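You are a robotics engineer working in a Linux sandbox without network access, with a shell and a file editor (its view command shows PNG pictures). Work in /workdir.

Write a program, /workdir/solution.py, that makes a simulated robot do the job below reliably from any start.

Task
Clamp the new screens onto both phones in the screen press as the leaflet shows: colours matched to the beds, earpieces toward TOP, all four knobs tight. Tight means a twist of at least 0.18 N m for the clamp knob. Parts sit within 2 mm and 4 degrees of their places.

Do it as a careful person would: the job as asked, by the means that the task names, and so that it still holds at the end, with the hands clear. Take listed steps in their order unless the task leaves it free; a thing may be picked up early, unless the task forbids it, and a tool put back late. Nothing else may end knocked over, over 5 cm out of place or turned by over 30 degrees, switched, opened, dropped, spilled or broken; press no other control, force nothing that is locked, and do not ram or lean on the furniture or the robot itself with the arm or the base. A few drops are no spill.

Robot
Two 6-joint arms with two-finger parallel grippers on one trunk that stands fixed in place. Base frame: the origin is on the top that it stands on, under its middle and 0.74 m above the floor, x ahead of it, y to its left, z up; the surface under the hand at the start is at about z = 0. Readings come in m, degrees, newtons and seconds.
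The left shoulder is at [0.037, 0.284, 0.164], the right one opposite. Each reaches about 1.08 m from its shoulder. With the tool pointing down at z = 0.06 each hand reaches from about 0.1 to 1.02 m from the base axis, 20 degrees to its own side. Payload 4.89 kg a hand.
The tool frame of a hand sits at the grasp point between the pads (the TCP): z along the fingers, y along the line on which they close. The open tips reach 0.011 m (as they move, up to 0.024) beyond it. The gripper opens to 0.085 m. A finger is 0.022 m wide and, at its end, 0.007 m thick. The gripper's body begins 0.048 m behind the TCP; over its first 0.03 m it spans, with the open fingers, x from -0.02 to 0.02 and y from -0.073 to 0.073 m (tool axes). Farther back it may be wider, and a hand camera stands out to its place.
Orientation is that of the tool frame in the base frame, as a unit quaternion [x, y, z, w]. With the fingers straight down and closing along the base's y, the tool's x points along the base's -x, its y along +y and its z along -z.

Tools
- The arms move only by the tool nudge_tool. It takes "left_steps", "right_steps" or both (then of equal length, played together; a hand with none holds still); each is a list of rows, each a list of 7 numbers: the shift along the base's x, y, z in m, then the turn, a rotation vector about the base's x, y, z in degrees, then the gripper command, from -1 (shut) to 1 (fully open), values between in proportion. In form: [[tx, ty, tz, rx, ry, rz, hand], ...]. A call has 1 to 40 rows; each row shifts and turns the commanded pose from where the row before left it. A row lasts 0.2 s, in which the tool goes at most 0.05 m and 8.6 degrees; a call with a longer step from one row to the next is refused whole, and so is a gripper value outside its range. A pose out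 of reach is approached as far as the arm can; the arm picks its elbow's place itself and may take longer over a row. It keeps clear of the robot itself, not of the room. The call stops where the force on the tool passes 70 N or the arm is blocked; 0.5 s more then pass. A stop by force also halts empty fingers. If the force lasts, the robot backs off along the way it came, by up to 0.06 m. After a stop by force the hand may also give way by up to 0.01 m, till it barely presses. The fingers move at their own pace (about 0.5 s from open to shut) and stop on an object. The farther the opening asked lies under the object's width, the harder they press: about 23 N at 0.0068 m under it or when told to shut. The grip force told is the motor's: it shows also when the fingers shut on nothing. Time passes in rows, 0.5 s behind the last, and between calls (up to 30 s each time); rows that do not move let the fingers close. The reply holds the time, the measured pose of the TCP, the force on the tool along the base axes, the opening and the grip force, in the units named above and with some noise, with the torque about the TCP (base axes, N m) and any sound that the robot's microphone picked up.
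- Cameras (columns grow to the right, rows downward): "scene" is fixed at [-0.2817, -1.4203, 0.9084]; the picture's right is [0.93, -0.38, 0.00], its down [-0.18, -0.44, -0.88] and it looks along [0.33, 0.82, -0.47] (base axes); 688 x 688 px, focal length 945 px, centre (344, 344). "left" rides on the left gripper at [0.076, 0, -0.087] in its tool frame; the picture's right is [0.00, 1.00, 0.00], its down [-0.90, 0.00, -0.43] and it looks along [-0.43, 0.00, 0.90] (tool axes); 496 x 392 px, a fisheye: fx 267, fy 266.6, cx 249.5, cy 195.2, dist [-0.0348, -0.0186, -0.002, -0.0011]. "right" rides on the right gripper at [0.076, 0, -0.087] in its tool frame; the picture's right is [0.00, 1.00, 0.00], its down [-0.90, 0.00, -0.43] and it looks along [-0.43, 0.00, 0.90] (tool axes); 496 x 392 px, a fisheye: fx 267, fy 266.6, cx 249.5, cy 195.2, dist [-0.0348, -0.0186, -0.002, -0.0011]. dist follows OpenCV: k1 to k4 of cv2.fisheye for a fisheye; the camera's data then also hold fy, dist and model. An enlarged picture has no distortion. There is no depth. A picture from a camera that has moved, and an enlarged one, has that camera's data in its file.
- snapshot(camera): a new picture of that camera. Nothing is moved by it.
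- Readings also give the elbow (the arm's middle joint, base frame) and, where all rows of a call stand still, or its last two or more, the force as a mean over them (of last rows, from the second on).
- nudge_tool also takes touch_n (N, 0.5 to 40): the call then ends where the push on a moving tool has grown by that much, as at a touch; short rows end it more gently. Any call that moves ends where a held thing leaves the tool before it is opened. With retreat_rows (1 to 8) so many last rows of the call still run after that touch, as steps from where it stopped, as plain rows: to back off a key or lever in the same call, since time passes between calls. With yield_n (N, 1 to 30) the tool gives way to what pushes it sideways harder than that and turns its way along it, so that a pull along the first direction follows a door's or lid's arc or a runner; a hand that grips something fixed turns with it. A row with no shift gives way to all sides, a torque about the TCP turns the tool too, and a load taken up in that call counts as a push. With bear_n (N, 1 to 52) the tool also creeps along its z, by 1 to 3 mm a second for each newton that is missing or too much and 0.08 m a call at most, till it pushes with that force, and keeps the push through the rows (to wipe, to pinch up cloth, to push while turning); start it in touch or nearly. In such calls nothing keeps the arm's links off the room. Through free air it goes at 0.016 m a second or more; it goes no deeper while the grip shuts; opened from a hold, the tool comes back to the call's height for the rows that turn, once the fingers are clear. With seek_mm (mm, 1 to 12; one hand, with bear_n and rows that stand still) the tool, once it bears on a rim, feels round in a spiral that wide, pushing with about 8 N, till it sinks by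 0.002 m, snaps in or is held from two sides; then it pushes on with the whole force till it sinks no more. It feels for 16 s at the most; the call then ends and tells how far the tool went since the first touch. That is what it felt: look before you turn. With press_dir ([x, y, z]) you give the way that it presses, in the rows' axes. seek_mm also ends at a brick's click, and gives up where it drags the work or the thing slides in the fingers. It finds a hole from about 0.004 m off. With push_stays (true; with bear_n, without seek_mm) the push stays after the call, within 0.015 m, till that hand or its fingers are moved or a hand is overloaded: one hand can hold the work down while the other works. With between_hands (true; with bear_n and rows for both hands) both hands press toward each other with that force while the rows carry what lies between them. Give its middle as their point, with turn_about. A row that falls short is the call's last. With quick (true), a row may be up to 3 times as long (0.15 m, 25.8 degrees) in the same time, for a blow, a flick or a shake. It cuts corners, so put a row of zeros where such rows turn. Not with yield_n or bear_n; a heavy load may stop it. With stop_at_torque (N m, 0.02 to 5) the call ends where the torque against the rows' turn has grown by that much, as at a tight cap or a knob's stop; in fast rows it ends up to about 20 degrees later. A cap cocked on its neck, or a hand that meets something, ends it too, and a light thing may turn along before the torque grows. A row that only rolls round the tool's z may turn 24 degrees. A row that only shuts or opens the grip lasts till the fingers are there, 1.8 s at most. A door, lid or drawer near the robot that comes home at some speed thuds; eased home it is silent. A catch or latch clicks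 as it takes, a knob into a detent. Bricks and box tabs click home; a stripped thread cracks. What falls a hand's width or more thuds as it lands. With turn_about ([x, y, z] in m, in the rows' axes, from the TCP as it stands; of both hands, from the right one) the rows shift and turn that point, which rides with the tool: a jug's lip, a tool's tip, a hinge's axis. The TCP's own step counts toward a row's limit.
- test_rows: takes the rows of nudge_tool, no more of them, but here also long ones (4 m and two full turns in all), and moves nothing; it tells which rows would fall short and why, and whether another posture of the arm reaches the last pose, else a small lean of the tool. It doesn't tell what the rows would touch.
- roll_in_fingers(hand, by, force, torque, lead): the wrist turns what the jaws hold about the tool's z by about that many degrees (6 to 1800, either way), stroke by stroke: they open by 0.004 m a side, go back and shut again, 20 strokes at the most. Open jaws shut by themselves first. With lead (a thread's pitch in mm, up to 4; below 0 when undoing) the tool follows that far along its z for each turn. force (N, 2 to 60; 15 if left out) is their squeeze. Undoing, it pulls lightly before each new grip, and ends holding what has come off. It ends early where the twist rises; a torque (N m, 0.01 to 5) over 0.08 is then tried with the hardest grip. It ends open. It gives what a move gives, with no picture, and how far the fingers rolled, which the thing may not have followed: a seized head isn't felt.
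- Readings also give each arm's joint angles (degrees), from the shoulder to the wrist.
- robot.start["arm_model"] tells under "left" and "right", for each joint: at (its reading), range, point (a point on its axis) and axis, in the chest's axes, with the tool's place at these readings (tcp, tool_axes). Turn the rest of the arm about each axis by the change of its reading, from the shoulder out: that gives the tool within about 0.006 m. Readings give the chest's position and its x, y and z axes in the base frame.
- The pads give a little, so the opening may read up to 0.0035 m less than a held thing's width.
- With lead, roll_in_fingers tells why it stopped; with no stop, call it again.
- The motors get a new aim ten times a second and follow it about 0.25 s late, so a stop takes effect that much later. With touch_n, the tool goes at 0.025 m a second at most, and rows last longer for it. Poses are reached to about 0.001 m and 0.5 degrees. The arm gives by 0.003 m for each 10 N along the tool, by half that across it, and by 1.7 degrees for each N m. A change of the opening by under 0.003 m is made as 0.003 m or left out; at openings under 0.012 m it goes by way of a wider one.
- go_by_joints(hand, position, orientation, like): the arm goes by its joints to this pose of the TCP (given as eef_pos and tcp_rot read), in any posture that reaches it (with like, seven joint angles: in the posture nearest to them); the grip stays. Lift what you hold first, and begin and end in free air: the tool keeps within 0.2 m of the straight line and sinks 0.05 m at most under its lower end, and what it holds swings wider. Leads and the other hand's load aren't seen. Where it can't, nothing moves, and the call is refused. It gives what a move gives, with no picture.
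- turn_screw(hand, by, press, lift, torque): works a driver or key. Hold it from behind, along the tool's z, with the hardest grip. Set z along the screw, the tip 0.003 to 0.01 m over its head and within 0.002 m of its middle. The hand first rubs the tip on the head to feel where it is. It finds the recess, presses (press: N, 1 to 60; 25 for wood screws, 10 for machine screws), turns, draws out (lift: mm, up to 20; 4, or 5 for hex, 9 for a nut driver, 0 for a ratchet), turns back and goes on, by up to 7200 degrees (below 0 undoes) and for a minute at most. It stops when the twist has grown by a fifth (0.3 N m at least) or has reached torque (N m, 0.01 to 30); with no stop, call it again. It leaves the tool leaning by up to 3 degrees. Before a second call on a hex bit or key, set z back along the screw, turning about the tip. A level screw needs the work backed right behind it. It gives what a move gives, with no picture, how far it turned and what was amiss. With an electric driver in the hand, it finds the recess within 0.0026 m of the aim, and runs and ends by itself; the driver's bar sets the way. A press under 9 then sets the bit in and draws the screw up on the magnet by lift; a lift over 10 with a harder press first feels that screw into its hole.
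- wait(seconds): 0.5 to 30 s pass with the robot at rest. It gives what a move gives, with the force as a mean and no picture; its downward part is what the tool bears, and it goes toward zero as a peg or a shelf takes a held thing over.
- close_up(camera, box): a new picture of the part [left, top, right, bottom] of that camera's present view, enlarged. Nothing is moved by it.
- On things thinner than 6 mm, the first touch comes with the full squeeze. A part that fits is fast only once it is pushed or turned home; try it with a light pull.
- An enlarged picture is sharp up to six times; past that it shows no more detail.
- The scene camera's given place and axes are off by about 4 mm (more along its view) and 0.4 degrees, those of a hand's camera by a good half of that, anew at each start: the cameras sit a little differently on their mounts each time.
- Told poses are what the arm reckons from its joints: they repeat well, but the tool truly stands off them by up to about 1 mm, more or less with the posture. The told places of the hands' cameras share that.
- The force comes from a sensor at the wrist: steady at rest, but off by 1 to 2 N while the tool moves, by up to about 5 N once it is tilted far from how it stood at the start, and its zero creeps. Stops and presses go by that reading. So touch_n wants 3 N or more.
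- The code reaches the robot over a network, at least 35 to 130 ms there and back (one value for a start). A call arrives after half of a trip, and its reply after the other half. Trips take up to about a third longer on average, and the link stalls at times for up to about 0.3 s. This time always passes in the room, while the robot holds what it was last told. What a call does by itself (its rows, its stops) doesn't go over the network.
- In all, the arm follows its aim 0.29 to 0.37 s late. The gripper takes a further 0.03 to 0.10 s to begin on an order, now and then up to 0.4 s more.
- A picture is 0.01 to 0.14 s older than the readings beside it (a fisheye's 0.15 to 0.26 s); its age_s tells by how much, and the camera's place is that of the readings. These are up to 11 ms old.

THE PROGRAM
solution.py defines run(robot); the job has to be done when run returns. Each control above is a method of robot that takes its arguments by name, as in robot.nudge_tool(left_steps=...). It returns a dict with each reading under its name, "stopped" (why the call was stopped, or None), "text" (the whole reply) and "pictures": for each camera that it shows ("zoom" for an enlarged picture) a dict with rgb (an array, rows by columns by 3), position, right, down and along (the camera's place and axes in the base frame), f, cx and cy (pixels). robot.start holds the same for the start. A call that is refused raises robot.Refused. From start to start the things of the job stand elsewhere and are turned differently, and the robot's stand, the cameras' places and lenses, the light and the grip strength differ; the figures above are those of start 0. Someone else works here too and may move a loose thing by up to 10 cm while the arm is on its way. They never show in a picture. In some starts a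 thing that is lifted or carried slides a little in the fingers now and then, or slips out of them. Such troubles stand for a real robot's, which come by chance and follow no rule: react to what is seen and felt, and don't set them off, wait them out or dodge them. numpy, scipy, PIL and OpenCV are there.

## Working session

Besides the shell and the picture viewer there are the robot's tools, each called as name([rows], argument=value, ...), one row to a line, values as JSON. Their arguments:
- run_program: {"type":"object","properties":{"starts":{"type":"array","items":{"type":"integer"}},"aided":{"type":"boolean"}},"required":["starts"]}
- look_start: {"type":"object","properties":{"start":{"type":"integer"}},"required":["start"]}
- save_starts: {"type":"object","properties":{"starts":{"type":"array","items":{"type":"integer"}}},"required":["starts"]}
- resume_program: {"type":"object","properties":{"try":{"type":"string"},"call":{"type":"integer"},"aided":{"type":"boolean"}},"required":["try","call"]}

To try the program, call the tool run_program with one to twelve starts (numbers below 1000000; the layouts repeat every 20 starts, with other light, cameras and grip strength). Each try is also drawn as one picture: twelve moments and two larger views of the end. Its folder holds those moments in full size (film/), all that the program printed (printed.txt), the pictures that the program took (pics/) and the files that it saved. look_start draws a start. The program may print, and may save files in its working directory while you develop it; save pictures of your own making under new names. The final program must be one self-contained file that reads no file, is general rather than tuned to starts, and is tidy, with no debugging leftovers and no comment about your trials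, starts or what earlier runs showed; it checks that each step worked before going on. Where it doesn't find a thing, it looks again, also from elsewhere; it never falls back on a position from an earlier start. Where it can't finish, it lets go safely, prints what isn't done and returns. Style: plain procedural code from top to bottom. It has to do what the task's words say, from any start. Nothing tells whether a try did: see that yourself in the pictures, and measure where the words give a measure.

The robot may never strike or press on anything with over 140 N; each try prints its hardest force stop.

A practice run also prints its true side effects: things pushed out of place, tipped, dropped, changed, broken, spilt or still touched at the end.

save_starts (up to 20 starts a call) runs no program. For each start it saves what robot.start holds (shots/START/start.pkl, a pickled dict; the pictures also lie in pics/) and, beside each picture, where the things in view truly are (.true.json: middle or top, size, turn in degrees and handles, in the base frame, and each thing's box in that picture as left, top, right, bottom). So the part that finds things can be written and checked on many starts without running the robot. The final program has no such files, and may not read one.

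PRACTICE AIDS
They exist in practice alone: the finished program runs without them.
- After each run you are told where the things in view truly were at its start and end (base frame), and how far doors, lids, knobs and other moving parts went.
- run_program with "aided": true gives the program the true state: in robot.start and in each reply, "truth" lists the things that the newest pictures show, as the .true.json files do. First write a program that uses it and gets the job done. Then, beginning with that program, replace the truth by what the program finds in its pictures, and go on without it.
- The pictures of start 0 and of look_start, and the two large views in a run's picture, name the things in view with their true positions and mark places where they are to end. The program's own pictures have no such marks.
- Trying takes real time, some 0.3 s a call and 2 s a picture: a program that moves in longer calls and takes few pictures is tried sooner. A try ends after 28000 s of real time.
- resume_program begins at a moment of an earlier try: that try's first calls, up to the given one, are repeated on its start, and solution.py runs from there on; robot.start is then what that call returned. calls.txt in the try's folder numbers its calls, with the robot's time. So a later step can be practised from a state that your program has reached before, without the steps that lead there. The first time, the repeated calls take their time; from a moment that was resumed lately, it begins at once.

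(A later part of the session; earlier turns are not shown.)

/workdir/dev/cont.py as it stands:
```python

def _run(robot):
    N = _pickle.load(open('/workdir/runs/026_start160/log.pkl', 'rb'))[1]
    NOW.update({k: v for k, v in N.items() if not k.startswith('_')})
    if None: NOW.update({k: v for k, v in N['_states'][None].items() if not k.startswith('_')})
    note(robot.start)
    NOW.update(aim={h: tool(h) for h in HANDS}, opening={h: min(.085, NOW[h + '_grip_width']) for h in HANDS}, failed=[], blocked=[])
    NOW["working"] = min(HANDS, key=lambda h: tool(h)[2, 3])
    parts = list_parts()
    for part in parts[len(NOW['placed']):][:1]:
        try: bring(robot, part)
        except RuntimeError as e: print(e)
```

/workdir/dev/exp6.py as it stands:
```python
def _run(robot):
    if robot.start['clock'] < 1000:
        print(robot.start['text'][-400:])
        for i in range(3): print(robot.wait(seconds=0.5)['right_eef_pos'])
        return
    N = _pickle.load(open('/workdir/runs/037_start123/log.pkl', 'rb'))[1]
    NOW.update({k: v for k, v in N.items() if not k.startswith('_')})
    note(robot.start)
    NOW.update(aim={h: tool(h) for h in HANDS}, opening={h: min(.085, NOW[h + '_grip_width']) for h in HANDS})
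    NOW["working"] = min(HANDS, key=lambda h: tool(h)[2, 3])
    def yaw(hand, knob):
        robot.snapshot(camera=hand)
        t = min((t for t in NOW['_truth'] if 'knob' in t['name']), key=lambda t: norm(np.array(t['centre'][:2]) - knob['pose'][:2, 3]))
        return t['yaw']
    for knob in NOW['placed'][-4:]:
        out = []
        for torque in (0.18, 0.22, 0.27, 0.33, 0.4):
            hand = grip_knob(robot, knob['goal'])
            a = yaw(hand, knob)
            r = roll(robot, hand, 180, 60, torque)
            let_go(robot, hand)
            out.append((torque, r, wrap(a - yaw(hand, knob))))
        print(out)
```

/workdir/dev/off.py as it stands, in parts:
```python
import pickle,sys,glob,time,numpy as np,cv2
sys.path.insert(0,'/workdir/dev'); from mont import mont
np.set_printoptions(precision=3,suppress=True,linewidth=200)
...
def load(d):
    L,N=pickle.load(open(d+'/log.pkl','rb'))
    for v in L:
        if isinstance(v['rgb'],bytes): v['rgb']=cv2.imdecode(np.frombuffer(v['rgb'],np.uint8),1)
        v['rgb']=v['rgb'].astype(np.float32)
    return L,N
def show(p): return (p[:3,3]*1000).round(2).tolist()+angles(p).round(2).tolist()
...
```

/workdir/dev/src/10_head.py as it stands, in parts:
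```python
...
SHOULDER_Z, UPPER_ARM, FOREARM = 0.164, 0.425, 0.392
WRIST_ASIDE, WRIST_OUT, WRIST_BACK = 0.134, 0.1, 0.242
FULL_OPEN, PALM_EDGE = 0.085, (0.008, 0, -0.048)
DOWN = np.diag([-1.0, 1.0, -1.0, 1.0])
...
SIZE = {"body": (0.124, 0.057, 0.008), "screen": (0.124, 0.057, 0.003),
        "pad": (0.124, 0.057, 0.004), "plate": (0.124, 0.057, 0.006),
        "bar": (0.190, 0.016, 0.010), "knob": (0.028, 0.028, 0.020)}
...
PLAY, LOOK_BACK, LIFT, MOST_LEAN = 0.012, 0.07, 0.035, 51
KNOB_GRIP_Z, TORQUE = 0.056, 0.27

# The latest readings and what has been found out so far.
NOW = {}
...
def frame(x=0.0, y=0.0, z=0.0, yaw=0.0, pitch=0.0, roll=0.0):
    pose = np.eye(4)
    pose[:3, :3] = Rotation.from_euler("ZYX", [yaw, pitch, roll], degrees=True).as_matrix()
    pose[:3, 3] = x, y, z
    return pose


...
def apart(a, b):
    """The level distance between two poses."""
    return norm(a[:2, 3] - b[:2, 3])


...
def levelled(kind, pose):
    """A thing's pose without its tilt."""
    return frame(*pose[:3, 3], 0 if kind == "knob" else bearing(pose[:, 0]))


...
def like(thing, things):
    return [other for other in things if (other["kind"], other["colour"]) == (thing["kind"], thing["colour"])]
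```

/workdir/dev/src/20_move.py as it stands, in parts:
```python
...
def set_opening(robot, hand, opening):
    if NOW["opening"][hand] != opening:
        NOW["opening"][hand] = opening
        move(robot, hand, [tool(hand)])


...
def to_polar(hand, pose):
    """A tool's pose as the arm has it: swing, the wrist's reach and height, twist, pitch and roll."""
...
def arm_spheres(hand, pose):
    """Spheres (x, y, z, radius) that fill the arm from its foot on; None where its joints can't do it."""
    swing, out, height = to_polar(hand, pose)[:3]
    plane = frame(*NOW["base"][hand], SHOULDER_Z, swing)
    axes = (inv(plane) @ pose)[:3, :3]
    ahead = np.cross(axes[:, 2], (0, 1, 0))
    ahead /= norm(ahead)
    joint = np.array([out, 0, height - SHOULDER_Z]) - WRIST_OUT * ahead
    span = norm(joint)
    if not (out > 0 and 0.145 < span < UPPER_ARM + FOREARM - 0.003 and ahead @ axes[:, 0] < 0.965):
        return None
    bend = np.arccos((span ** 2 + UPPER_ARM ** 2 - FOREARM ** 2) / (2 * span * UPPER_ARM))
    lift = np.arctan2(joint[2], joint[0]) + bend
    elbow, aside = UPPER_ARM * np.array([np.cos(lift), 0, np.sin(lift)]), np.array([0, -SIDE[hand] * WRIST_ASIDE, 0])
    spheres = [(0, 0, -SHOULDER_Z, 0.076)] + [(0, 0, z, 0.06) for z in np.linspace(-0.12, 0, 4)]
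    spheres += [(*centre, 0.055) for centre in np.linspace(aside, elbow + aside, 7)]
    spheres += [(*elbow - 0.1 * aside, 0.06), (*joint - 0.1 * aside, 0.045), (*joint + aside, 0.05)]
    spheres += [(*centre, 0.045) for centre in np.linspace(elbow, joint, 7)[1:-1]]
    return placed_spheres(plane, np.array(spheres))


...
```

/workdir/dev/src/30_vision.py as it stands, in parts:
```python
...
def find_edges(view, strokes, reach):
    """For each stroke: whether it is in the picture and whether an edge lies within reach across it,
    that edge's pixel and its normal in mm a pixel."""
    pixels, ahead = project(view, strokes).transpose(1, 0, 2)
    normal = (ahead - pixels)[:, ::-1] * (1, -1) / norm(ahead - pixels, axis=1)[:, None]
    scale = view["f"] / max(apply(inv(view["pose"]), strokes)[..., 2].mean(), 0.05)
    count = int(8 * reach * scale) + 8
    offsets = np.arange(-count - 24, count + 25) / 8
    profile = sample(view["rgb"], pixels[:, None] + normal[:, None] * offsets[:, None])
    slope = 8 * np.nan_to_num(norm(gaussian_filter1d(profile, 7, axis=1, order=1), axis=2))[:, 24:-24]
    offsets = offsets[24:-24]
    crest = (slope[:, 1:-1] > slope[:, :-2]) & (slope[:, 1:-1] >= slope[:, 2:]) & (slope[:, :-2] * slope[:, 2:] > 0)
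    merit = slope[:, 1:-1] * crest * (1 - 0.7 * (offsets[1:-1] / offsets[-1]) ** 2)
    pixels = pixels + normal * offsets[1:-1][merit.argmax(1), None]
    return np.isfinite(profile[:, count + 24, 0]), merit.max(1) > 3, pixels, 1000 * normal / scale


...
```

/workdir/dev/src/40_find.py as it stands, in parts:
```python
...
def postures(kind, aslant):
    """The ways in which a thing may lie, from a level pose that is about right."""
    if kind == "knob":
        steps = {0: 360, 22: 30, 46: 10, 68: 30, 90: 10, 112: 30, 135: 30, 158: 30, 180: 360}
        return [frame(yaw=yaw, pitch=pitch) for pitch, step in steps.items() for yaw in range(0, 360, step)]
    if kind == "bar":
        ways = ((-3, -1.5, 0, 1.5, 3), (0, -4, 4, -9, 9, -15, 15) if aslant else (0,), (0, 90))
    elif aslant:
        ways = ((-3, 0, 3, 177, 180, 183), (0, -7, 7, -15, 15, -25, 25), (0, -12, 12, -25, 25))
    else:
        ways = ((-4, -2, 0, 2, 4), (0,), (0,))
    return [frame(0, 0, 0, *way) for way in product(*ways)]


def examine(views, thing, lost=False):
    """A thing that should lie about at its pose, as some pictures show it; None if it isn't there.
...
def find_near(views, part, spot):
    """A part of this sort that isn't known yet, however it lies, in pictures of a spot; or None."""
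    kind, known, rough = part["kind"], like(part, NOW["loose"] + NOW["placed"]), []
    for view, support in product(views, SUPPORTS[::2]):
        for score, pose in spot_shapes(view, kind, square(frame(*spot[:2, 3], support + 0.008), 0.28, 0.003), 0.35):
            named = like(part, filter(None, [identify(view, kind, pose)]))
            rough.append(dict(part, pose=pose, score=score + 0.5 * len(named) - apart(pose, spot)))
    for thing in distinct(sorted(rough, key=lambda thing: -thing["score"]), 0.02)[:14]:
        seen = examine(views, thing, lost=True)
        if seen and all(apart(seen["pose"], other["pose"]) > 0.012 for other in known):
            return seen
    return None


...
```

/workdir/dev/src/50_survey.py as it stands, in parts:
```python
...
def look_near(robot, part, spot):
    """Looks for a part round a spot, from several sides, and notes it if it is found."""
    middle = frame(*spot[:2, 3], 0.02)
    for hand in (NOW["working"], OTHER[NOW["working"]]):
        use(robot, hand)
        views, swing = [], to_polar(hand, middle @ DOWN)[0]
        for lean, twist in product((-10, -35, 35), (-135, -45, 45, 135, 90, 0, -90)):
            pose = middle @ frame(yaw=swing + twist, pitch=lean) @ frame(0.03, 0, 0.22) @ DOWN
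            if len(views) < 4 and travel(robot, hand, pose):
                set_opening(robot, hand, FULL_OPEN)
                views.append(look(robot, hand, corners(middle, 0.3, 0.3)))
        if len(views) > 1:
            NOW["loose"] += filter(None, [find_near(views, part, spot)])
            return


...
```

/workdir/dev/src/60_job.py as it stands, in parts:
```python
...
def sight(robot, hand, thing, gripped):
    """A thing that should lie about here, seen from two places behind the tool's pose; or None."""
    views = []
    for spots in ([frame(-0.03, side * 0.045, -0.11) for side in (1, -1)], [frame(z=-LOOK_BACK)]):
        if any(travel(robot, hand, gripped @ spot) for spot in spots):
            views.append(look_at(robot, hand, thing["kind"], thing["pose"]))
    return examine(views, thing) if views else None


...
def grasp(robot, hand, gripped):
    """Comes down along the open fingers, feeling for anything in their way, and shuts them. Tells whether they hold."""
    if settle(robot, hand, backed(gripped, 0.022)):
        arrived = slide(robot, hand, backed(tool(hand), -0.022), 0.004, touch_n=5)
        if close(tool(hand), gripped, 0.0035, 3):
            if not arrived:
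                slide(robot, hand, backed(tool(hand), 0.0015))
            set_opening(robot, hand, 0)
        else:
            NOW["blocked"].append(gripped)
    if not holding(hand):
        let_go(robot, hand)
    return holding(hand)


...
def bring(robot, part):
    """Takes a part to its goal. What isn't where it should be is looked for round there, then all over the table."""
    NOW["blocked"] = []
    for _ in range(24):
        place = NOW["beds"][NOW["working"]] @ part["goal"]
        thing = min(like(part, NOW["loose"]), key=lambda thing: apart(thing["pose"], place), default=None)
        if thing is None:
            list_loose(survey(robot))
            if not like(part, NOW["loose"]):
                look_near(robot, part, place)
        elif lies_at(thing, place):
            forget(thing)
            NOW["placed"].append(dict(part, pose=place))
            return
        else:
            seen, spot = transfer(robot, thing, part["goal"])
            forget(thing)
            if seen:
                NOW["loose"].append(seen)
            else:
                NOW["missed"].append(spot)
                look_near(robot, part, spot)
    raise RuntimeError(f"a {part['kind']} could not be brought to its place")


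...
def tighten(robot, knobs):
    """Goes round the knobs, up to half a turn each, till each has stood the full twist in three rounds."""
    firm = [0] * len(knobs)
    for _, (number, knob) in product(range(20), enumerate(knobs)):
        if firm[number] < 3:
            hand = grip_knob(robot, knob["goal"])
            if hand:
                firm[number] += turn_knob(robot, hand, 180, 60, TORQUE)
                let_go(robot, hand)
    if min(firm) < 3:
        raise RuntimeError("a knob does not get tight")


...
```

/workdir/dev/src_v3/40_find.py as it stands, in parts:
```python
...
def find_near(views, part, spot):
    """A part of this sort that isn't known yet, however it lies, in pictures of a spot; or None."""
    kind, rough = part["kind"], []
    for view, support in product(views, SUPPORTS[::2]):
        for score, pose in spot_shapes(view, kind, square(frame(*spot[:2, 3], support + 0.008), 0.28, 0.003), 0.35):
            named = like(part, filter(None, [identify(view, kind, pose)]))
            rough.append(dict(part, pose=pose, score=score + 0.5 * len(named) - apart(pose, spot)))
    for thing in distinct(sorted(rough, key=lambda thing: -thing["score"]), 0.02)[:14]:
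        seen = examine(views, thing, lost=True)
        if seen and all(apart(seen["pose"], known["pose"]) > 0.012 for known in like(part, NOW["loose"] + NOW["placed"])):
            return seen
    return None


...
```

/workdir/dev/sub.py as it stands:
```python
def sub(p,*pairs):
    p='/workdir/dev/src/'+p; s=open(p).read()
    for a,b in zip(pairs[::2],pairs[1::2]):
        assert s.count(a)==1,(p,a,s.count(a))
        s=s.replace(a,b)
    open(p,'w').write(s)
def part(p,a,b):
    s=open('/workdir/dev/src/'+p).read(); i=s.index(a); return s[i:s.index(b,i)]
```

```bash
cd /workdir && cat > /tmp/e4.py <<'EOF'
import sys,re; sys.path.insert(0,'/workdir/dev')
from sub import *
sub('10_head.py',
'''KNOB_GRIP_Z, TORQUE = 0.056, 0.27
''','''
# The height of the finger tips on a knob, and the twist for each round of tightening: well over what is
# asked at first, and closer to it in the end, in case the fingers are too weak and slip round the knob.
KNOB_GRIP_Z, TORQUES = 0.056, [0.27] * 7 + [0.23] * 3 + [0.2] * 8
''',
'''WRIST_ASIDE, WRIST_OUT, WRIST_BACK = 0.134, 0.1, 0.242
''','''FOOT_RADIUS, WRIST_ASIDE, WRIST_OUT, WRIST_BACK = 0.076, 0.134, 0.1, 0.242
''',
'''    return [other for other in things if (other["kind"], other["colour"]) == (thing["kind"], thing["colour"])]
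''','''    return [other for other in things if (other["kind"], other["colour"]) == (thing["kind"], thing["colour"])]


def is_among(thing, things):
    """Whether a thing just seen is one of these. An outline fits almost as well when it is shifted lengthwise."""
    kind = thing["kind"]
    offsets = [(inv(levelled(kind, other["pose"])) @ thing["pose"])[:2, 3] for other in like(thing, things)]
    return any(abs(x) < max(SIZE[kind][0] / 3, 0.012) and abs(y) < 0.012 for x, y in offsets)
''')
sub('20_move.py','(0, 0, -SHOULDER_Z, 0.076)','(0, 0, -SHOULDER_Z, FOOT_RADIUS)')
sub('30_vision.py',
'''    """For each stroke: whether it is in the picture and whether an edge lies within reach across it,
    that edge's pixel and its normal in mm a pixel."""''',
'''    """For each stroke: whether it is in the picture, not hidden by an arm's foot, and whether an edge lies
    within reach across it; that edge's pixel and its normal in mm a pixel."""''',
'''    return np.isfinite(profile[:, count + 24, 0]), merit.max(1) > 3, pixels, 1000 * normal / scale
''','''    bare = cdist(strokes[:, 0, :2], list(NOW["base"].values())).min(1) > FOOT_RADIUS
    return bare & np.isfinite(profile[:, count + 24, 0]), bare & (merit.max(1) > 3), pixels, 1000 * normal / scale
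''')
sub('40_find.py',
'''(0, -7, 7, -15, 15, -25, 25), (0, -12, 12, -25, 25))''','''(0, -7, 7, -15, 15, -25, 25), range(-60, 61, 12))''',
'''    kind, known, rough = part["kind"], like(part, NOW["loose"] + NOW["placed"]), []
''','''    kind, rough = part["kind"], []
''',
'''        if seen and all(apart(seen["pose"], other["pose"]) > 0.012 for other in known):
''','''        if seen and not is_among(seen, NOW["loose"] + NOW["placed"]):
''')
sub('50_survey.py',
'''    """Looks for a part round a spot, from several sides, and notes it if it is found."""''',
'''    """Looks for a part round a spot, from several sides that change with each survey, and notes it if it is found."""''',
'''        views, swing = [], to_polar(hand, middle @ DOWN)[0]
''','''        views, swing = [], to_polar(hand, middle @ DOWN)[0] + (-20, 0, 20)[NOW["surveys"] % 3]
''')
sub('60_job.py',
'''    return examine(views, thing) if views else None
''','''    seen = examine(views, thing) if views else None
    return seen if seen and not is_among(seen, NOW["placed"]) else None
''',
'''    """Comes down along the open fingers, feeling for anything in their way, and shuts them. Tells whether they hold."""''',
'''    """Comes down along the open fingers, feeling for anything in their way, and shuts them, lightly at first.
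    Tells whether they hold."""''',
'''            set_opening(robot, hand, 0)
        else:''','''            set_opening(robot, hand, NOW["span"] - 0.002)
            set_opening(robot, hand, 0)
        else:''',
'''    """Takes a part to its goal. What isn't where it should be is looked for round there, then all over the table."""
    NOW["blocked"] = []
    for _ in range(24):
''','''    """Takes a part to its goal. What isn't where it should be is looked for round there, then all over the table."""
    NOW["blocked"], spots = [], [NOW["beds"][NOW["working"]] @ part["goal"]]
    for attempt in range(24):
''',
'''                look_near(robot, part, place)
''','''                look_near(robot, part, spots[attempt % len(spots)])
''',
'''                NOW["missed"].append(spot)
''','''                NOW["missed"].append(spot)
                spots.append(spot)
''',
'''each has stood the full twist in three rounds''','''each has stood the twist in three rounds''',
'''    for _, (number, knob) in product(range(20), enumerate(knobs)):''','''    for torque, (number, knob) in product(TORQUES, enumerate(knobs)):''',
'''180, 60, TORQUE)''','''180, 60, torque)''')
EOF
python3 /tmp/e4.py && dev/build.sh && python3 dev/lint.py && awk 'length>120{print FILENAME": "FNR": "$0}' dev/src/*.py; cat > dev/t55.py <<'EOF'
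from off import *
import copy
from multiprocessing import Pool
def dec(L): return [dict(v,rgb=cv2.imdecode(np.frombuffer(v['rgb'],np.uint8),1).astype(np.float32)) for v in L]
def a(job):
    t=time.time()
    if job[0]==214:
        L,N=pickle.load(open('/tmp/l214.pkl','rb')); NOW.update(N); i=job[1]
        r=find_near(dec(L[i:i+4]),dict(kind='screen',colour='white'),frame(.3676,.1808,.08))
    else:
        L,N=pickle.load(open('runs/044_start232/log.pkl','rb')); NOW.update(N); NOW.update(copy.deepcopy(N['_states'][480])); i=job[1]
        NOW['loose']=[x for x in NOW['loose'] if x['kind']!='bar']
        if i==86: r=examine(dec(L[86:88]),dict(kind='bar',colour=None,pose=frame(.1488,-.4425,.0092,8.9)))
        else: r=find_near(dec(L[i:i+4]),dict(kind='bar',colour=None),frame(*job[2]))
    return job, r and np.round(show(r['pose']),1).tolist(), round(time.time()-t)
with Pool(2) as p:
    for r in p.imap(a,[(214,48),(214,68),(214,88),(214,108),(232,82,(.2186,-.4695,.01)),(232,86),(232,88,(.1488,-.4425,.01)),(232,148,(.218,-.011,.047))]): print(r,flush=True)
EOF
python3 dev/t55.py
```

```text
1435 solution.py
unused globals {'run'}
((214, 48), [359.9, 226.8, 26.7, 0.6, 0.7, -45.4], 18)
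((214, 68), [360.4, 227.1, 25.6, -0.0, 0.4, -46.1], 19)
((214, 88), [359.8, 226.7, 26.7, 0.6, 0.8, -45.4], 18)
((214, 108), [360.5, 227.2, 25.6, -0.2, 0.2, -45.6], 19)
((232, 82, (0.2186, -0.4695, 0.01)), [148.7, -442.2, 10.1, 8.6, 0.4, -0.0], 7)
((232, 86), [149.2, -442.1, 8.0, 8.6, -0.2, 0.0], 1)
((232, 88, (0.1488, -0.4425, 0.01)), [149.8, -441.9, 7.5, 8.6, -0.4, -0.0], 8)
((232, 148, (0.218, -0.011, 0.047)), None, 69)
```

```bash
cd /workdir; ls; ls dev dev/src; cat dev/build.sh; cat dev/cont.sh; cat dev/c.sh; wc -l solution.py
```

```text
__pycache__
dev
pics
runs
shots
solution.py
start0
dev:
build.sh
bundle.py
c.sh
cont.py
cont.sh
cont.tpl
core.py
dbg.py
drawlay.py
drop.py
exp1.py
exp2.py
exp3.py
exp4.py
exp5.py
exp6.py
geo.py
layouts.pkl
lib0.py
lint.py
m1.py
m2.py
meas.py
mont.py
o2.py
off.py
ortho.py
rooms.pkl
rooms.py
s.sh
s1.py
s2.py
src
src_v1
src_v2
src_v3
sub.py
t1.py
t10.py
t11.py
t12.py
t13.py
t14.py
t15.py
t16.py
t17.py
t18.py
t19.py
t2.py
t20.py
t21.py
t22.py
t23.py
t24.py
t3.py
t30.py
t31.py
t32.py
t33.py
t34.py
t4.py
t40.py
t41.py
t42.py
t43.py
t44.py
t45.py
t5.py
t50.py
t51.py
t52.py
t53.py
t54.py
t55.py
t6.py
t7.py
t8.py
t9.py
tri.py
v.sh
x212.py
x229.py

dev/src:
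10_head.py
20_move.py
30_vision.py
40_find.py
50_survey.py
60_job.py
#!/bin/bash
cd /workdir
cat dev/src/*.py > solution.py
for f in "$@"; do cat dev/$f.py >> solution.py; done
python3 -m py_compile solution.py && wc -l solution.py
#!/bin/bash
# cont.sh run count [state]
cd /workdir; sed -e "s/RUN/$1/; s/COUNT/$2/; s/STATE/${3:-None}/g" dev/cont.tpl > dev/cont.py; dev/build.sh dbg cont; tail -1 runs/$1/calls.txt
#!/bin/bash
for d in "$@"; do echo $(basename $d) $(awk '/CHOOSE/{printf " %s", substr($4,1,2)} /touch_n.: 4.*stopped/{printf "t"} / lower False/{printf "x"} / lower True/{printf "."} /DROPPED/{printf "D"} /left the tool/{printf "S"} /pick False/{printf "p"} /SHOVE/{printf "V"} /NEAR.*None/{printf "n"} /LOOSE/{printf "U"} /CALIB.*False/{printf "C"} /settle failed/{printf "s"} /PUT FAILED True/{printf "F"} /DONE/{printf "|"}' $d/dbg.txt); done
1435 solution.py
```

```bash
cd /workdir; sed -n 1,480p solution.py
```

```text
"""Clamp the new screens onto both phones in the screen press.

The hand cameras find the press, the parts and what is in the way. The parts are then stacked in
the leaflet's order: bodies, screens, pads, plates, bars, knobs. Each is measured where it lies,
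in the fingers and in its place. Last, the knobs are tightened in turn.

Poses are 4 x 4 matrices in the base frame. A thing is a dict of kind, colour and pose. Its frame
lies in the middle of its top face, with x toward the earpiece. The beds' frame has x toward TOP.
"""
from functools import lru_cache
from itertools import product

import cv2
import numpy as np
from numpy.linalg import inv, norm
from scipy.fft import fft2, ifft2, next_fast_len
from scipy.ndimage import gaussian_filter1d, maximum_filter
from scipy.optimize import least_squares
from scipy.spatial.distance import cdist
from scipy.spatial.transform import Rotation

# The robot.
HANDS = ("left", "right")
SIDE = {"left": 1, "right": -1}
OTHER = {"left": "right", "right": "left"}
SHOULDER_Z, UPPER_ARM, FOREARM = 0.164, 0.425, 0.392
FOOT_RADIUS, WRIST_ASIDE, WRIST_OUT, WRIST_BACK = 0.076, 0.134, 0.1, 0.242
FULL_OPEN, PALM_EDGE = 0.085, (0.008, 0, -0.048)
DOWN = np.diag([-1.0, 1.0, -1.0, 1.0])

# The parts in the leaflet's order (length, width, thickness), and the press.
SIZE = {"body": (0.124, 0.057, 0.008), "screen": (0.124, 0.057, 0.003),
        "pad": (0.124, 0.057, 0.004), "plate": (0.124, 0.057, 0.006),
        "bar": (0.190, 0.016, 0.010), "knob": (0.028, 0.028, 0.020)}
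SLABS = ("body", "screen", "pad", "plate")
DRUM_RADIUS, DRUM_HEIGHT, BOSS_RADIUS = 0.0137, 0.013, 0.007
BAR_FLANK = np.array([[1, 0, 0, 0], [0, 0, 1, 0.008], [0, -1, 0, -0.005], [0, 0, 0, 1]])
PRESS_SIZE = (0.202, 0.194, 0.012)
BED_Y, BED_Z = 0.046, 0.016
PINS, PIN_TOP = ((0.0654, 0.015), (0.044, 0.032)), 0.0355
STUD_X, STUD_TOP = 0.084, 0.062
LEAFLET_WIDTH, LEAFLET_LENGTH, LEAFLET_SLOPE = 0.42, 0.30, 62
THREAD, PITCH = 0.0055, 1.0

# The heights at which a thing may come to lie: from the mat over the rests up to the stacks.
SUPPORTS = (0, 0.005, 0.011, 0.017, 0.024, 0.03, 0.037, 0.047)

# Handling: how far below a thing's top the finger tips grip it, how much wider than it they open,
# from how far back the hand looks at it, how far the hand lifts it and how far the tool may lean.
GRIP_DEPTH = {"body": 0.0095, "screen": 0.0045, "pad": 0.0055, "plate": 0.0075, "bar": 0.008, "knob": 0.015}
PLAY, LOOK_BACK, LIFT, MOST_LEAN = 0.012, 0.07, 0.035, 51

# The height of the finger tips on a knob, and the twist for each round of tightening: well over what is
# asked at first, and closer to it in the end, in case the fingers are too weak and slip round the knob.
KNOB_GRIP_Z, TORQUES = 0.056, [0.27] * 7 + [0.23] * 3 + [0.2] * 8

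# The latest readings and what has been found out so far.
NOW = {}


# ---------------------------------------------------------------- geometry

def wrap(angle):
    return (angle + 180) % 360 - 180


def frame(x=0.0, y=0.0, z=0.0, yaw=0.0, pitch=0.0, roll=0.0):
    pose = np.eye(4)
    pose[:3, :3] = Rotation.from_euler("ZYX", [yaw, pitch, roll], degrees=True).as_matrix()
    pose[:3, 3] = x, y, z
    return pose


def small(change):
    """A pose from a shift in mm and a rotation vector in degrees."""
    pose = np.eye(4)
    pose[:3, :3] = Rotation.from_rotvec(change[3:6], degrees=True).as_matrix()
    pose[:3, 3] = np.asarray(change[:3]) / 1000
    return pose


def apply(pose, points):
    return np.asarray(points) @ pose[:3, :3].T + pose[:3, 3]


def angles(pose):
    return Rotation.from_matrix(pose[:3, :3]).as_euler("ZYX", degrees=True)


def bearing(vector):
    return np.degrees(np.arctan2(vector[1], vector[0]))


def tilt(pose):
    """The angle by which a pose's z axis is off the upright."""
    return np.degrees(np.arccos(np.clip(pose[2, 2], -1, 1)))


def moved(pose, shift):
    pose = pose.copy()
    pose[:3, 3] += shift
    return pose


def raised(pose, height):
    return moved(pose, (0, 0, height))


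def backed(pose, distance):
    """A tool's pose, drawn back along its fingers."""
    return moved(pose, -distance * pose[:3, 2])


def between(start, end, share):
    change = inv(start) @ end
    turn = Rotation.from_matrix(change[:3, :3]).as_rotvec(degrees=True)
    return start @ small(share * np.r_[1000 * change[:3, 3], turn])


def apart(a, b):
    """The level distance between two poses."""
    return norm(a[:2, 3] - b[:2, 3])


def gap(a, b):
    """The distance and the angle between two poses."""
    change = inv(a) @ b
    return norm(change[:3, 3]), np.degrees(Rotation.from_matrix(change[:3, :3]).magnitude())


def close(a, b, distance, angle):
    return all(np.less(gap(a, b), (distance, angle)))


def corners(pose, length, width, depth=0.0):
    """The corners of a box under a pose."""
    return apply(pose, list(product((-length / 2, length / 2), (-width / 2, width / 2), (0, -depth))))


def bottom(kind, pose):
    """The height of a thing's lowest point."""
    points = apply(pose, edges_of(kind)[:, 0]) if kind == "knob" else corners(pose, *SIZE[kind])
    return points[:, 2].min()


def lying(kind, pose, support=0.0):
    """A thing's pose, moved up or down till the thing rests at this height."""
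    return raised(pose, support - bottom(kind, pose))


def levelled(kind, pose):
    """A thing's pose without its tilt."""
    return frame(*pose[:3, 3], 0 if kind == "knob" else bearing(pose[:, 0]))


def on_press(pose):
    return all(2 * np.abs((inv(NOW["press"]) @ pose)[:2, 3]) < PRESS_SIZE[:2])


def like(thing, things):
    return [other for other in things if (other["kind"], other["colour"]) == (thing["kind"], thing["colour"])]


def is_among(thing, things):
    """Whether a thing just seen is one of these. An outline fits almost as well when it is shifted lengthwise."""
    kind = thing["kind"]
    offsets = [(inv(levelled(kind, other["pose"])) @ thing["pose"])[:2, 3] for other in like(thing, things)]
    return any(abs(x) < max(SIZE[kind][0] / 3, 0.012) and abs(y) < 0.012 for x, y in offsets)


# ---------------------------------------------------------------- moving an arm

def note(reply):
    NOW.update({name: reading for name, reading in reply.items() if name.startswith((*HANDS, "stopped"))})
    return reply


def tool(hand):
    pose = frame(*NOW[hand + "_eef_pos"])
    pose[:3, :3] = Rotation.from_quat(NOW[hand + "_tcp_rot"]).as_matrix()
    return pose


def rows_for(hand, path):
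    """One row for each pose of a path that begins where the tool is."""
    poses = np.array([tool(hand), *path])
    turns = Rotation.from_matrix(poses[1:, :3, :3] @ poses[:-1, :3, :3].transpose(0, 2, 1)).as_rotvec(degrees=True)
    command = 2 * NOW["opening"][hand] / FULL_OPEN - 1
    return np.c_[np.diff(poses[:, :3, 3], axis=0), turns, np.full(len(path), command)].tolist()


def move(robot, hand, path, **options):
    """Follows a path and comes to rest. Tells whether the tool got to its end."""
    rows = rows_for(hand, [*path, path[-1], path[-1]])
    for first in range(0, len(rows), 40):
        if note(robot.nudge_tool(**{hand + "_steps": rows[first:first + 40]}, **options))["stopped"]:
            return False
    return close(path[-1], tool(hand), 0.005, 3)


def line(start, end, step=0.02):
    """The poses along a straight line, without its start."""
    distance, angle = gap(start, end)
    return [between(start, end, share) for share in np.linspace(0, 1, int(max(distance / step, angle / 7)) + 2)[1:]]


def slide(robot, hand, goal, step=0.02, **options):
    return move(robot, hand, line(tool(hand), goal, step), **options)


def settle(robot, hand, goal):
    """Goes to a pose nearby and takes out what the arm lacks of it. Tells whether the tool is there."""
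    arrived = slide(robot, hand, goal, 0.01)
    for _ in range(4):
        if arrived and not (apart(goal, tool(hand)) < 0.0003 and close(goal, tool(hand), 0.0008, 0.3)):
            arrived = slide(robot, hand, between(tool(hand), goal, 0.7))
    return arrived and close(goal, tool(hand), 0.0015, 1.5)


def set_opening(robot, hand, opening):
    if NOW["opening"][hand] != opening:
        NOW["opening"][hand] = opening
        move(robot, hand, [tool(hand)])


def in_reach(robot, hand, *paths):
    """Asks the robot whether the arm can follow these paths, one after the other."""
    stride = sum(map(len, paths)) // (40 - len(paths)) + 1
    rows = rows_for(hand, [pose for path in paths for pose in path[::-stride][::-1]])
    if norm(np.array(rows)[:, 3:6], axis=1).sum() > 700:
        return False
    return "every row is in reach" in robot.test_rows(**{hand + "_steps": rows})["text"]


# ---------------------------------------------------------------- the room that an arm takes

def to_polar(hand, pose):
    """A tool's pose as the arm has it: swing, the wrist's reach and height, twist, pitch and roll."""
    wrist = backed(pose, WRIST_BACK)[:3, 3]
    x, y = wrist[:2] - NOW["base"][hand]
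    out = np.sqrt(max(x * x + y * y - WRIST_ASIDE ** 2, 0))
    swing = np.degrees(np.arctan2(y, x) + SIDE[hand] * np.arctan2(WRIST_ASIDE, out))
    yaw, pitch, roll = angles(pose @ DOWN)
    return np.array([swing, out, wrist[2], wrap(yaw - swing), pitch, roll])


def from_polar(hand, polar):
    swing, out, height, twist, pitch, roll = polar
    wrist = frame(*NOW["base"][hand], 0, swing) @ frame(out, -SIDE[hand] * WRIST_ASIDE, height, twist, pitch, roll)
    return backed(wrist @ DOWN, -WRIST_BACK)


def arc(hand, start, end, step=0.02):
    """The poses along a curve round the arm's base, on which the wrist doesn't wind up."""
    first, last = to_polar(hand, start), to_polar(hand, end)
    swing, out, height, twist, pitch, roll = last - first
    length = norm([np.radians(swing) * (max(first[1], last[1]) + 0.05), out, height]) + 0.004 * np.hypot(pitch, roll)
    count = int(max(length / step, norm([swing + twist, pitch, roll]) / 7)) + 1
    return [from_polar(hand, polar) for polar in np.linspace(first, last, count + 1)[1:-1]] + [end]


def placed_spheres(pose, spheres):
    return np.c_[apply(pose, spheres[:, :3]), spheres[:, 3:]]


def arm_spheres(hand, pose):
    """Spheres (x, y, z, radius) that fill the arm from its foot on; None where its joints can't do it."""
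    swing, out, height = to_polar(hand, pose)[:3]
    plane = frame(*NOW["base"][hand], SHOULDER_Z, swing)
    axes = (inv(plane) @ pose)[:3, :3]
    ahead = np.cross(axes[:, 2], (0, 1, 0))
    ahead /= norm(ahead)
    joint = np.array([out, 0, height - SHOULDER_Z]) - WRIST_OUT * ahead
    span = norm(joint)
    if not (out > 0 and 0.145 < span < UPPER_ARM + FOREARM - 0.003 and ahead @ axes[:, 0] < 0.965):
        return None
    bend = np.arccos((span ** 2 + UPPER_ARM ** 2 - FOREARM ** 2) / (2 * span * UPPER_ARM))
    lift = np.arctan2(joint[2], joint[0]) + bend
    elbow, aside = UPPER_ARM * np.array([np.cos(lift), 0, np.sin(lift)]), np.array([0, -SIDE[hand] * WRIST_ASIDE, 0])
    spheres = [(0, 0, -SHOULDER_Z, FOOT_RADIUS)] + [(0, 0, z, 0.06) for z in np.linspace(-0.12, 0, 4)]
    spheres += [(*centre, 0.055) for centre in np.linspace(aside, elbow + aside, 7)]
    spheres += [(*elbow - 0.1 * aside, 0.06), (*joint - 0.1 * aside, 0.045), (*joint + aside, 0.05)]
    spheres += [(*centre, 0.045) for centre in np.linspace(elbow, joint, 7)[1:-1]]
    return placed_spheres(plane, np.array(spheres))


def finger_reach(opening):
    """How far the finger tips stand out beyond the tool's frame."""
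    return np.interp(1000 * opening, (16, 28, 40, 57, 66, 85), (24.1, 23.6, 22.6, 19.5, 17.4, 11)) / 1000


def hand_spheres(opening):
    """Spheres that fill the fingers, the gripper and its camera, in the tool's frame.
    The last column is the distance that the robot keeps between them and its own arms."""
    tip, y = finger_reach(opening), opening / 2
    finger = [(x, y + 0.0035, tip - back, 0.0035)
              for x in (-0.0075, 0, 0.0075) for back in (0.0035, 0.011, 0.019, 0.026)]
    finger += [(0, y + 0.011, tip - 0.042, 0.014), (0, y + 0.011, -0.06, 0.02), (0, 0.05, -0.072, 0.018)]
    body = [(0, 0, -back, 0.04) for back in (0.095, 0.13, 0.17, 0.21, 0.255)] + [(0.076, 0, -0.1, 0.022)]
    spheres = np.vstack([finger, np.array(finger) * (1, -1, 1, 1), body])
    return np.c_[spheres, np.full(len(spheres), 0.025)]


def held_width(kind, grip):
    """How wide a thing is between the fingers when it has this pose in the tool's frame."""
    return SIZE[kind][2] if kind == "bar" and abs(grip[1, 2]) > 0.7 else SIZE[kind][1]


def load_spheres(kind, grip):
    """Spheres that fill the gripper and a thing that has this pose in it."""
    length, width, thickness = SIZE[kind]
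    xs, ys = (np.linspace(0.005 - size / 2, size / 2 - 0.005, int(size / 0.015) + 1) for size in (length, width))
    spheres = np.array([(x, y, 0.005 - thickness, 0.006, 0) for x in xs for y in ys])
    if kind == "knob":
        spheres = np.array([(0, 0, -thickness / 2, width / 2, 0)])
    return np.vstack([hand_spheres(held_width(kind, grip)), placed_spheres(grip, spheres)])


def block(top, length, width, depth, rounding=0.0):
    """An obstacle: a box under a pose, grown all round by rounding."""
    return inv(top @ frame(z=-depth / 2)), np.array([length, width, depth]) / 2, rounding


def obstacles(but=None, sunk=0.0):
    """The room and the parts, the loose ones taken to lie lower by sunk."""
    things = [(thing["kind"], raised(thing["pose"], -sunk)) for thing in NOW["loose"] if thing is not but]
    things += [(thing["kind"], thing["pose"]) for thing in NOW["placed"]]
    return NOW["room"] + [block(pose, *SIZE[kind]) for kind, pose in things]


def keeps_off(spheres, blocks, margin):
    return all((norm(np.maximum(np.abs(apply(inverse, spheres[:, :3])) - half, 0), axis=1)
                > spheres[:, 3] + rounding + margin).all() for inverse, half, rounding in blocks)


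def is_free(hand, path, spheres, blocks, margin):
    """Whether the arm and these spheres on its tool keep off the obstacles and the robot itself."""
    whole = []
    for pose in path:
        arm, end = arm_spheres(hand, pose), placed_spheres(pose, spheres)
        if arm is None:
            return False
        near = np.vstack([arm[:12], NOW["parked"][OTHER[hand]]])
        if (cdist(end[:, :3], near[:, :3]) < end[:, 3:].sum(1, keepdims=True) + near[:, 3]).any():
            return False
        whole += [arm[8:], end[:, :4]]
    return not whole or keeps_off(np.vstack(whole), blocks, margin)


def routes(hand, start, end, spheres, blocks):
    """The free ways from one pose to another, the low and short ones first."""
    if not is_free(hand, [end], spheres, blocks, 0):
        return
    middle = (to_polar(hand, start) + to_polar(hand, end)) / 2
    level = max(start[2, 3], end[2, 3])
    ways = [(start, middle, end)]
    for height, (out, up) in product((0, 0.04, 0.1, 0.2), ((0, 0), (-0.08, 0), (0.08, 0), (0, 0.15), (-0.16, 0.05))):
        first, last = (raised(pose, min(level + height - pose[2, 3], 0.06 + height)) for pose in (start, end))
        middle = (to_polar(hand, first) + to_polar(hand, last)) / 2 + (0, out, up, 0, 0, 0)
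        ways.append((first, middle, last))
    for first, middle, last in ways:
        via = from_polar(hand, middle)
        path = line(start, first) + arc(hand, first, via) + arc(hand, via, last) + line(last, end)
        away = [pose for pose in path if min(gap(pose, start)[0], gap(pose, end)[0]) > 0.025]
        if is_free(hand, away, spheres, blocks, 0.008):
            yield path


def travel(robot, hand, goal, spheres=None):
    """Takes the tool to a pose by a free way. Tells whether it got there."""
    spheres = hand_spheres(NOW["opening"][hand]) if spheres is None else spheres
    for path in routes(hand, tool(hand), goal, spheres, obstacles()):
        if in_reach(robot, hand, path):
            return move(robot, hand, path)
    return False


def stations(hand):
    """The poses from ready to parked. The upper arm stands upright in each, clear of the walls."""
    return [from_polar(hand, (swing * SIDE[hand], WRIST_OUT + FOREARM * np.sin(elbow),
                              SHOULDER_Z + UPPER_ARM + FOREARM * np.cos(elbow), 0, 0, 0))
            for swing, elbow in zip((-35, -45, -60), np.radians((90, 60, 26)))]


def pass_through(robot, hand, poses):
    path = [pose for start, end in zip([tool(hand), *poses], poses) for pose in arc(hand, start, end, 0.04)]
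    if not move(robot, hand, path):
        raise RuntimeError(f"the {hand} arm is held up")


def rise(robot, hand):
    """Takes the working arm up to its ready pose, if need be by first drawing back along the fingers."""
    for _ in range(3):
        if travel(robot, hand, stations(hand)[0]):
            return True
        slide(robot, hand, backed(tool(hand), 0.03), touch_n=8)
    return False


def use(robot, hand):
    """Only one arm works at a time: parks the other one, high above the table, and readies this one."""
    working = NOW["working"]
    if working == hand:
        return
    if working:
        if not rise(robot, working):
            raise RuntimeError(f"the {working} arm finds no way up")
        pass_through(robot, working, stations(working)[1:])
    NOW["working"] = hand
    pass_through(robot, hand, stations(hand)[1::-1])


# ---------------------------------------------------------------- taking pictures

def camera_pose(picture):
    pose = frame(*picture["position"])
    pose[:3, :3] = Rotation.from_matrix(np.c_[picture["right"], picture["down"], picture["along"]]).as_matrix()
    return pose


def look(robot, hand, points):
    """An enlarged picture of some points, without the gripper's body and with the pose of its camera."""
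    lens, mount = NOW["lens"][hand], NOW["mount"][hand]
    pixels = project(dict(lens, pose=tool(hand) @ mount), points)
    size = np.array(lens["rgb"].shape[1::-1])
    low = np.clip(pixels.min(0) - 6, 0, size - 40)
    high = np.clip(pixels.max(0) + 6, low + 30, size)
    picture = note(robot.close_up(camera=hand, box=[int(side) for side in (*low, *high)]))["pictures"]["zoom"]
    pose = camera_pose(picture)
    pose[:3, 3] = tool(hand)[:3, 3] - pose[:3, :3] @ inv(mount)[:3, 3]
    view = dict(f=picture["f"], cx=picture["cx"], cy=picture["cy"], pose=pose @ NOW["correction"][hand])
    last_row = max(int(project(view, apply(tool(hand), PALM_EDGE))[1]), 100)
    return balanced(dict(view, rgb=picture["rgb"][:last_row]), NOW["gains"][hand])



# ---------------------------------------------------------------- outlines

def segment(start, end, spacing=0.003):
    """An outline is an array of short strokes, each a pair of points. These lie along a line."""
    span = np.subtract(end, start)
    points = np.linspace(start, end, int(norm(span) / spacing) + 2)
    return np.stack([points, points + 1e-4 * span / norm(span)], 1)


def rectangle(length, width, corner, x=0.0, y=0.0, z=0.0, spacing=0.003):
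    a, b = length / 2, width / 2
    sides = [segment((corner - a, s * b, 0), (a - corner, s * b, 0), spacing) for s in (-1, 1)]
    ends = [segment((s * a, corner - b, 0), (s * a, b - corner, 0), spacing / 1.5) for s in (-1, 1)]
    return np.vstack(sides + ends) + (x, y, z)


def circle(radius, x=0.0, z=0.0, count=22):
    turns = np.arange(count)[:, None] * 2 * np.pi / count + (0, 1e-4 / radius)
    return np.stack([radius * np.cos(turns), radius * np.sin(turns), 0 * turns], -1) + (x, 0, z)


@lru_cache
def edges_of(kind, colour=None):
    """The edges on top of a thing, in its frame; of a knob, all of them."""
    if kind == "beds":
        return np.vstack([rectangle(*size, 0.006, y=side * BED_Y, spacing=0.005)
                          for side in (-1, 1) for size in ((0.112, 0.048), (0.088, 0.034))])
    if kind == "knob":
        return np.vstack([circle(DRUM_RADIUS, z=z, count=44) for z in (0, -DRUM_HEIGHT)]
                         + [circle(BOSS_RADIUS, z=z) for z in (-DRUM_HEIGHT, -SIZE[kind][2])]
                         + [circle(0.003, z=-SIZE[kind][2], count=12)])
    if kind == "bar":
        holes = [circle(0.004, x) for x in (-STUD_X, STUD_X)]
        return np.vstack([rectangle(0.1896, 0.0156, 0.001, spacing=0.004), *holes])
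    edges = [rectangle(0.124, 0.057, 0.009)]
    if kind == "body":
        edges += [rectangle(0.009, 0.038, 0.002, -0.0495), rectangle(0.058, 0.038, 0.002, -0.010),
                  rectangle(0.1167, 0.0498, 0.008, spacing=0.006), rectangle(0.1183, 0.0512, 0.008, spacing=0.006)]
    if kind == "screen":
        edges += [rectangle(0.009, 0.013, 0.0015, 0.0425, -0.0185, spacing=0.001)]
    if kind == "screen" and colour == "white":
        edges += [rectangle(0.098, 0.051, 0.003, -0.001, spacing=0.005)]
    return np.vstack(edges)
```

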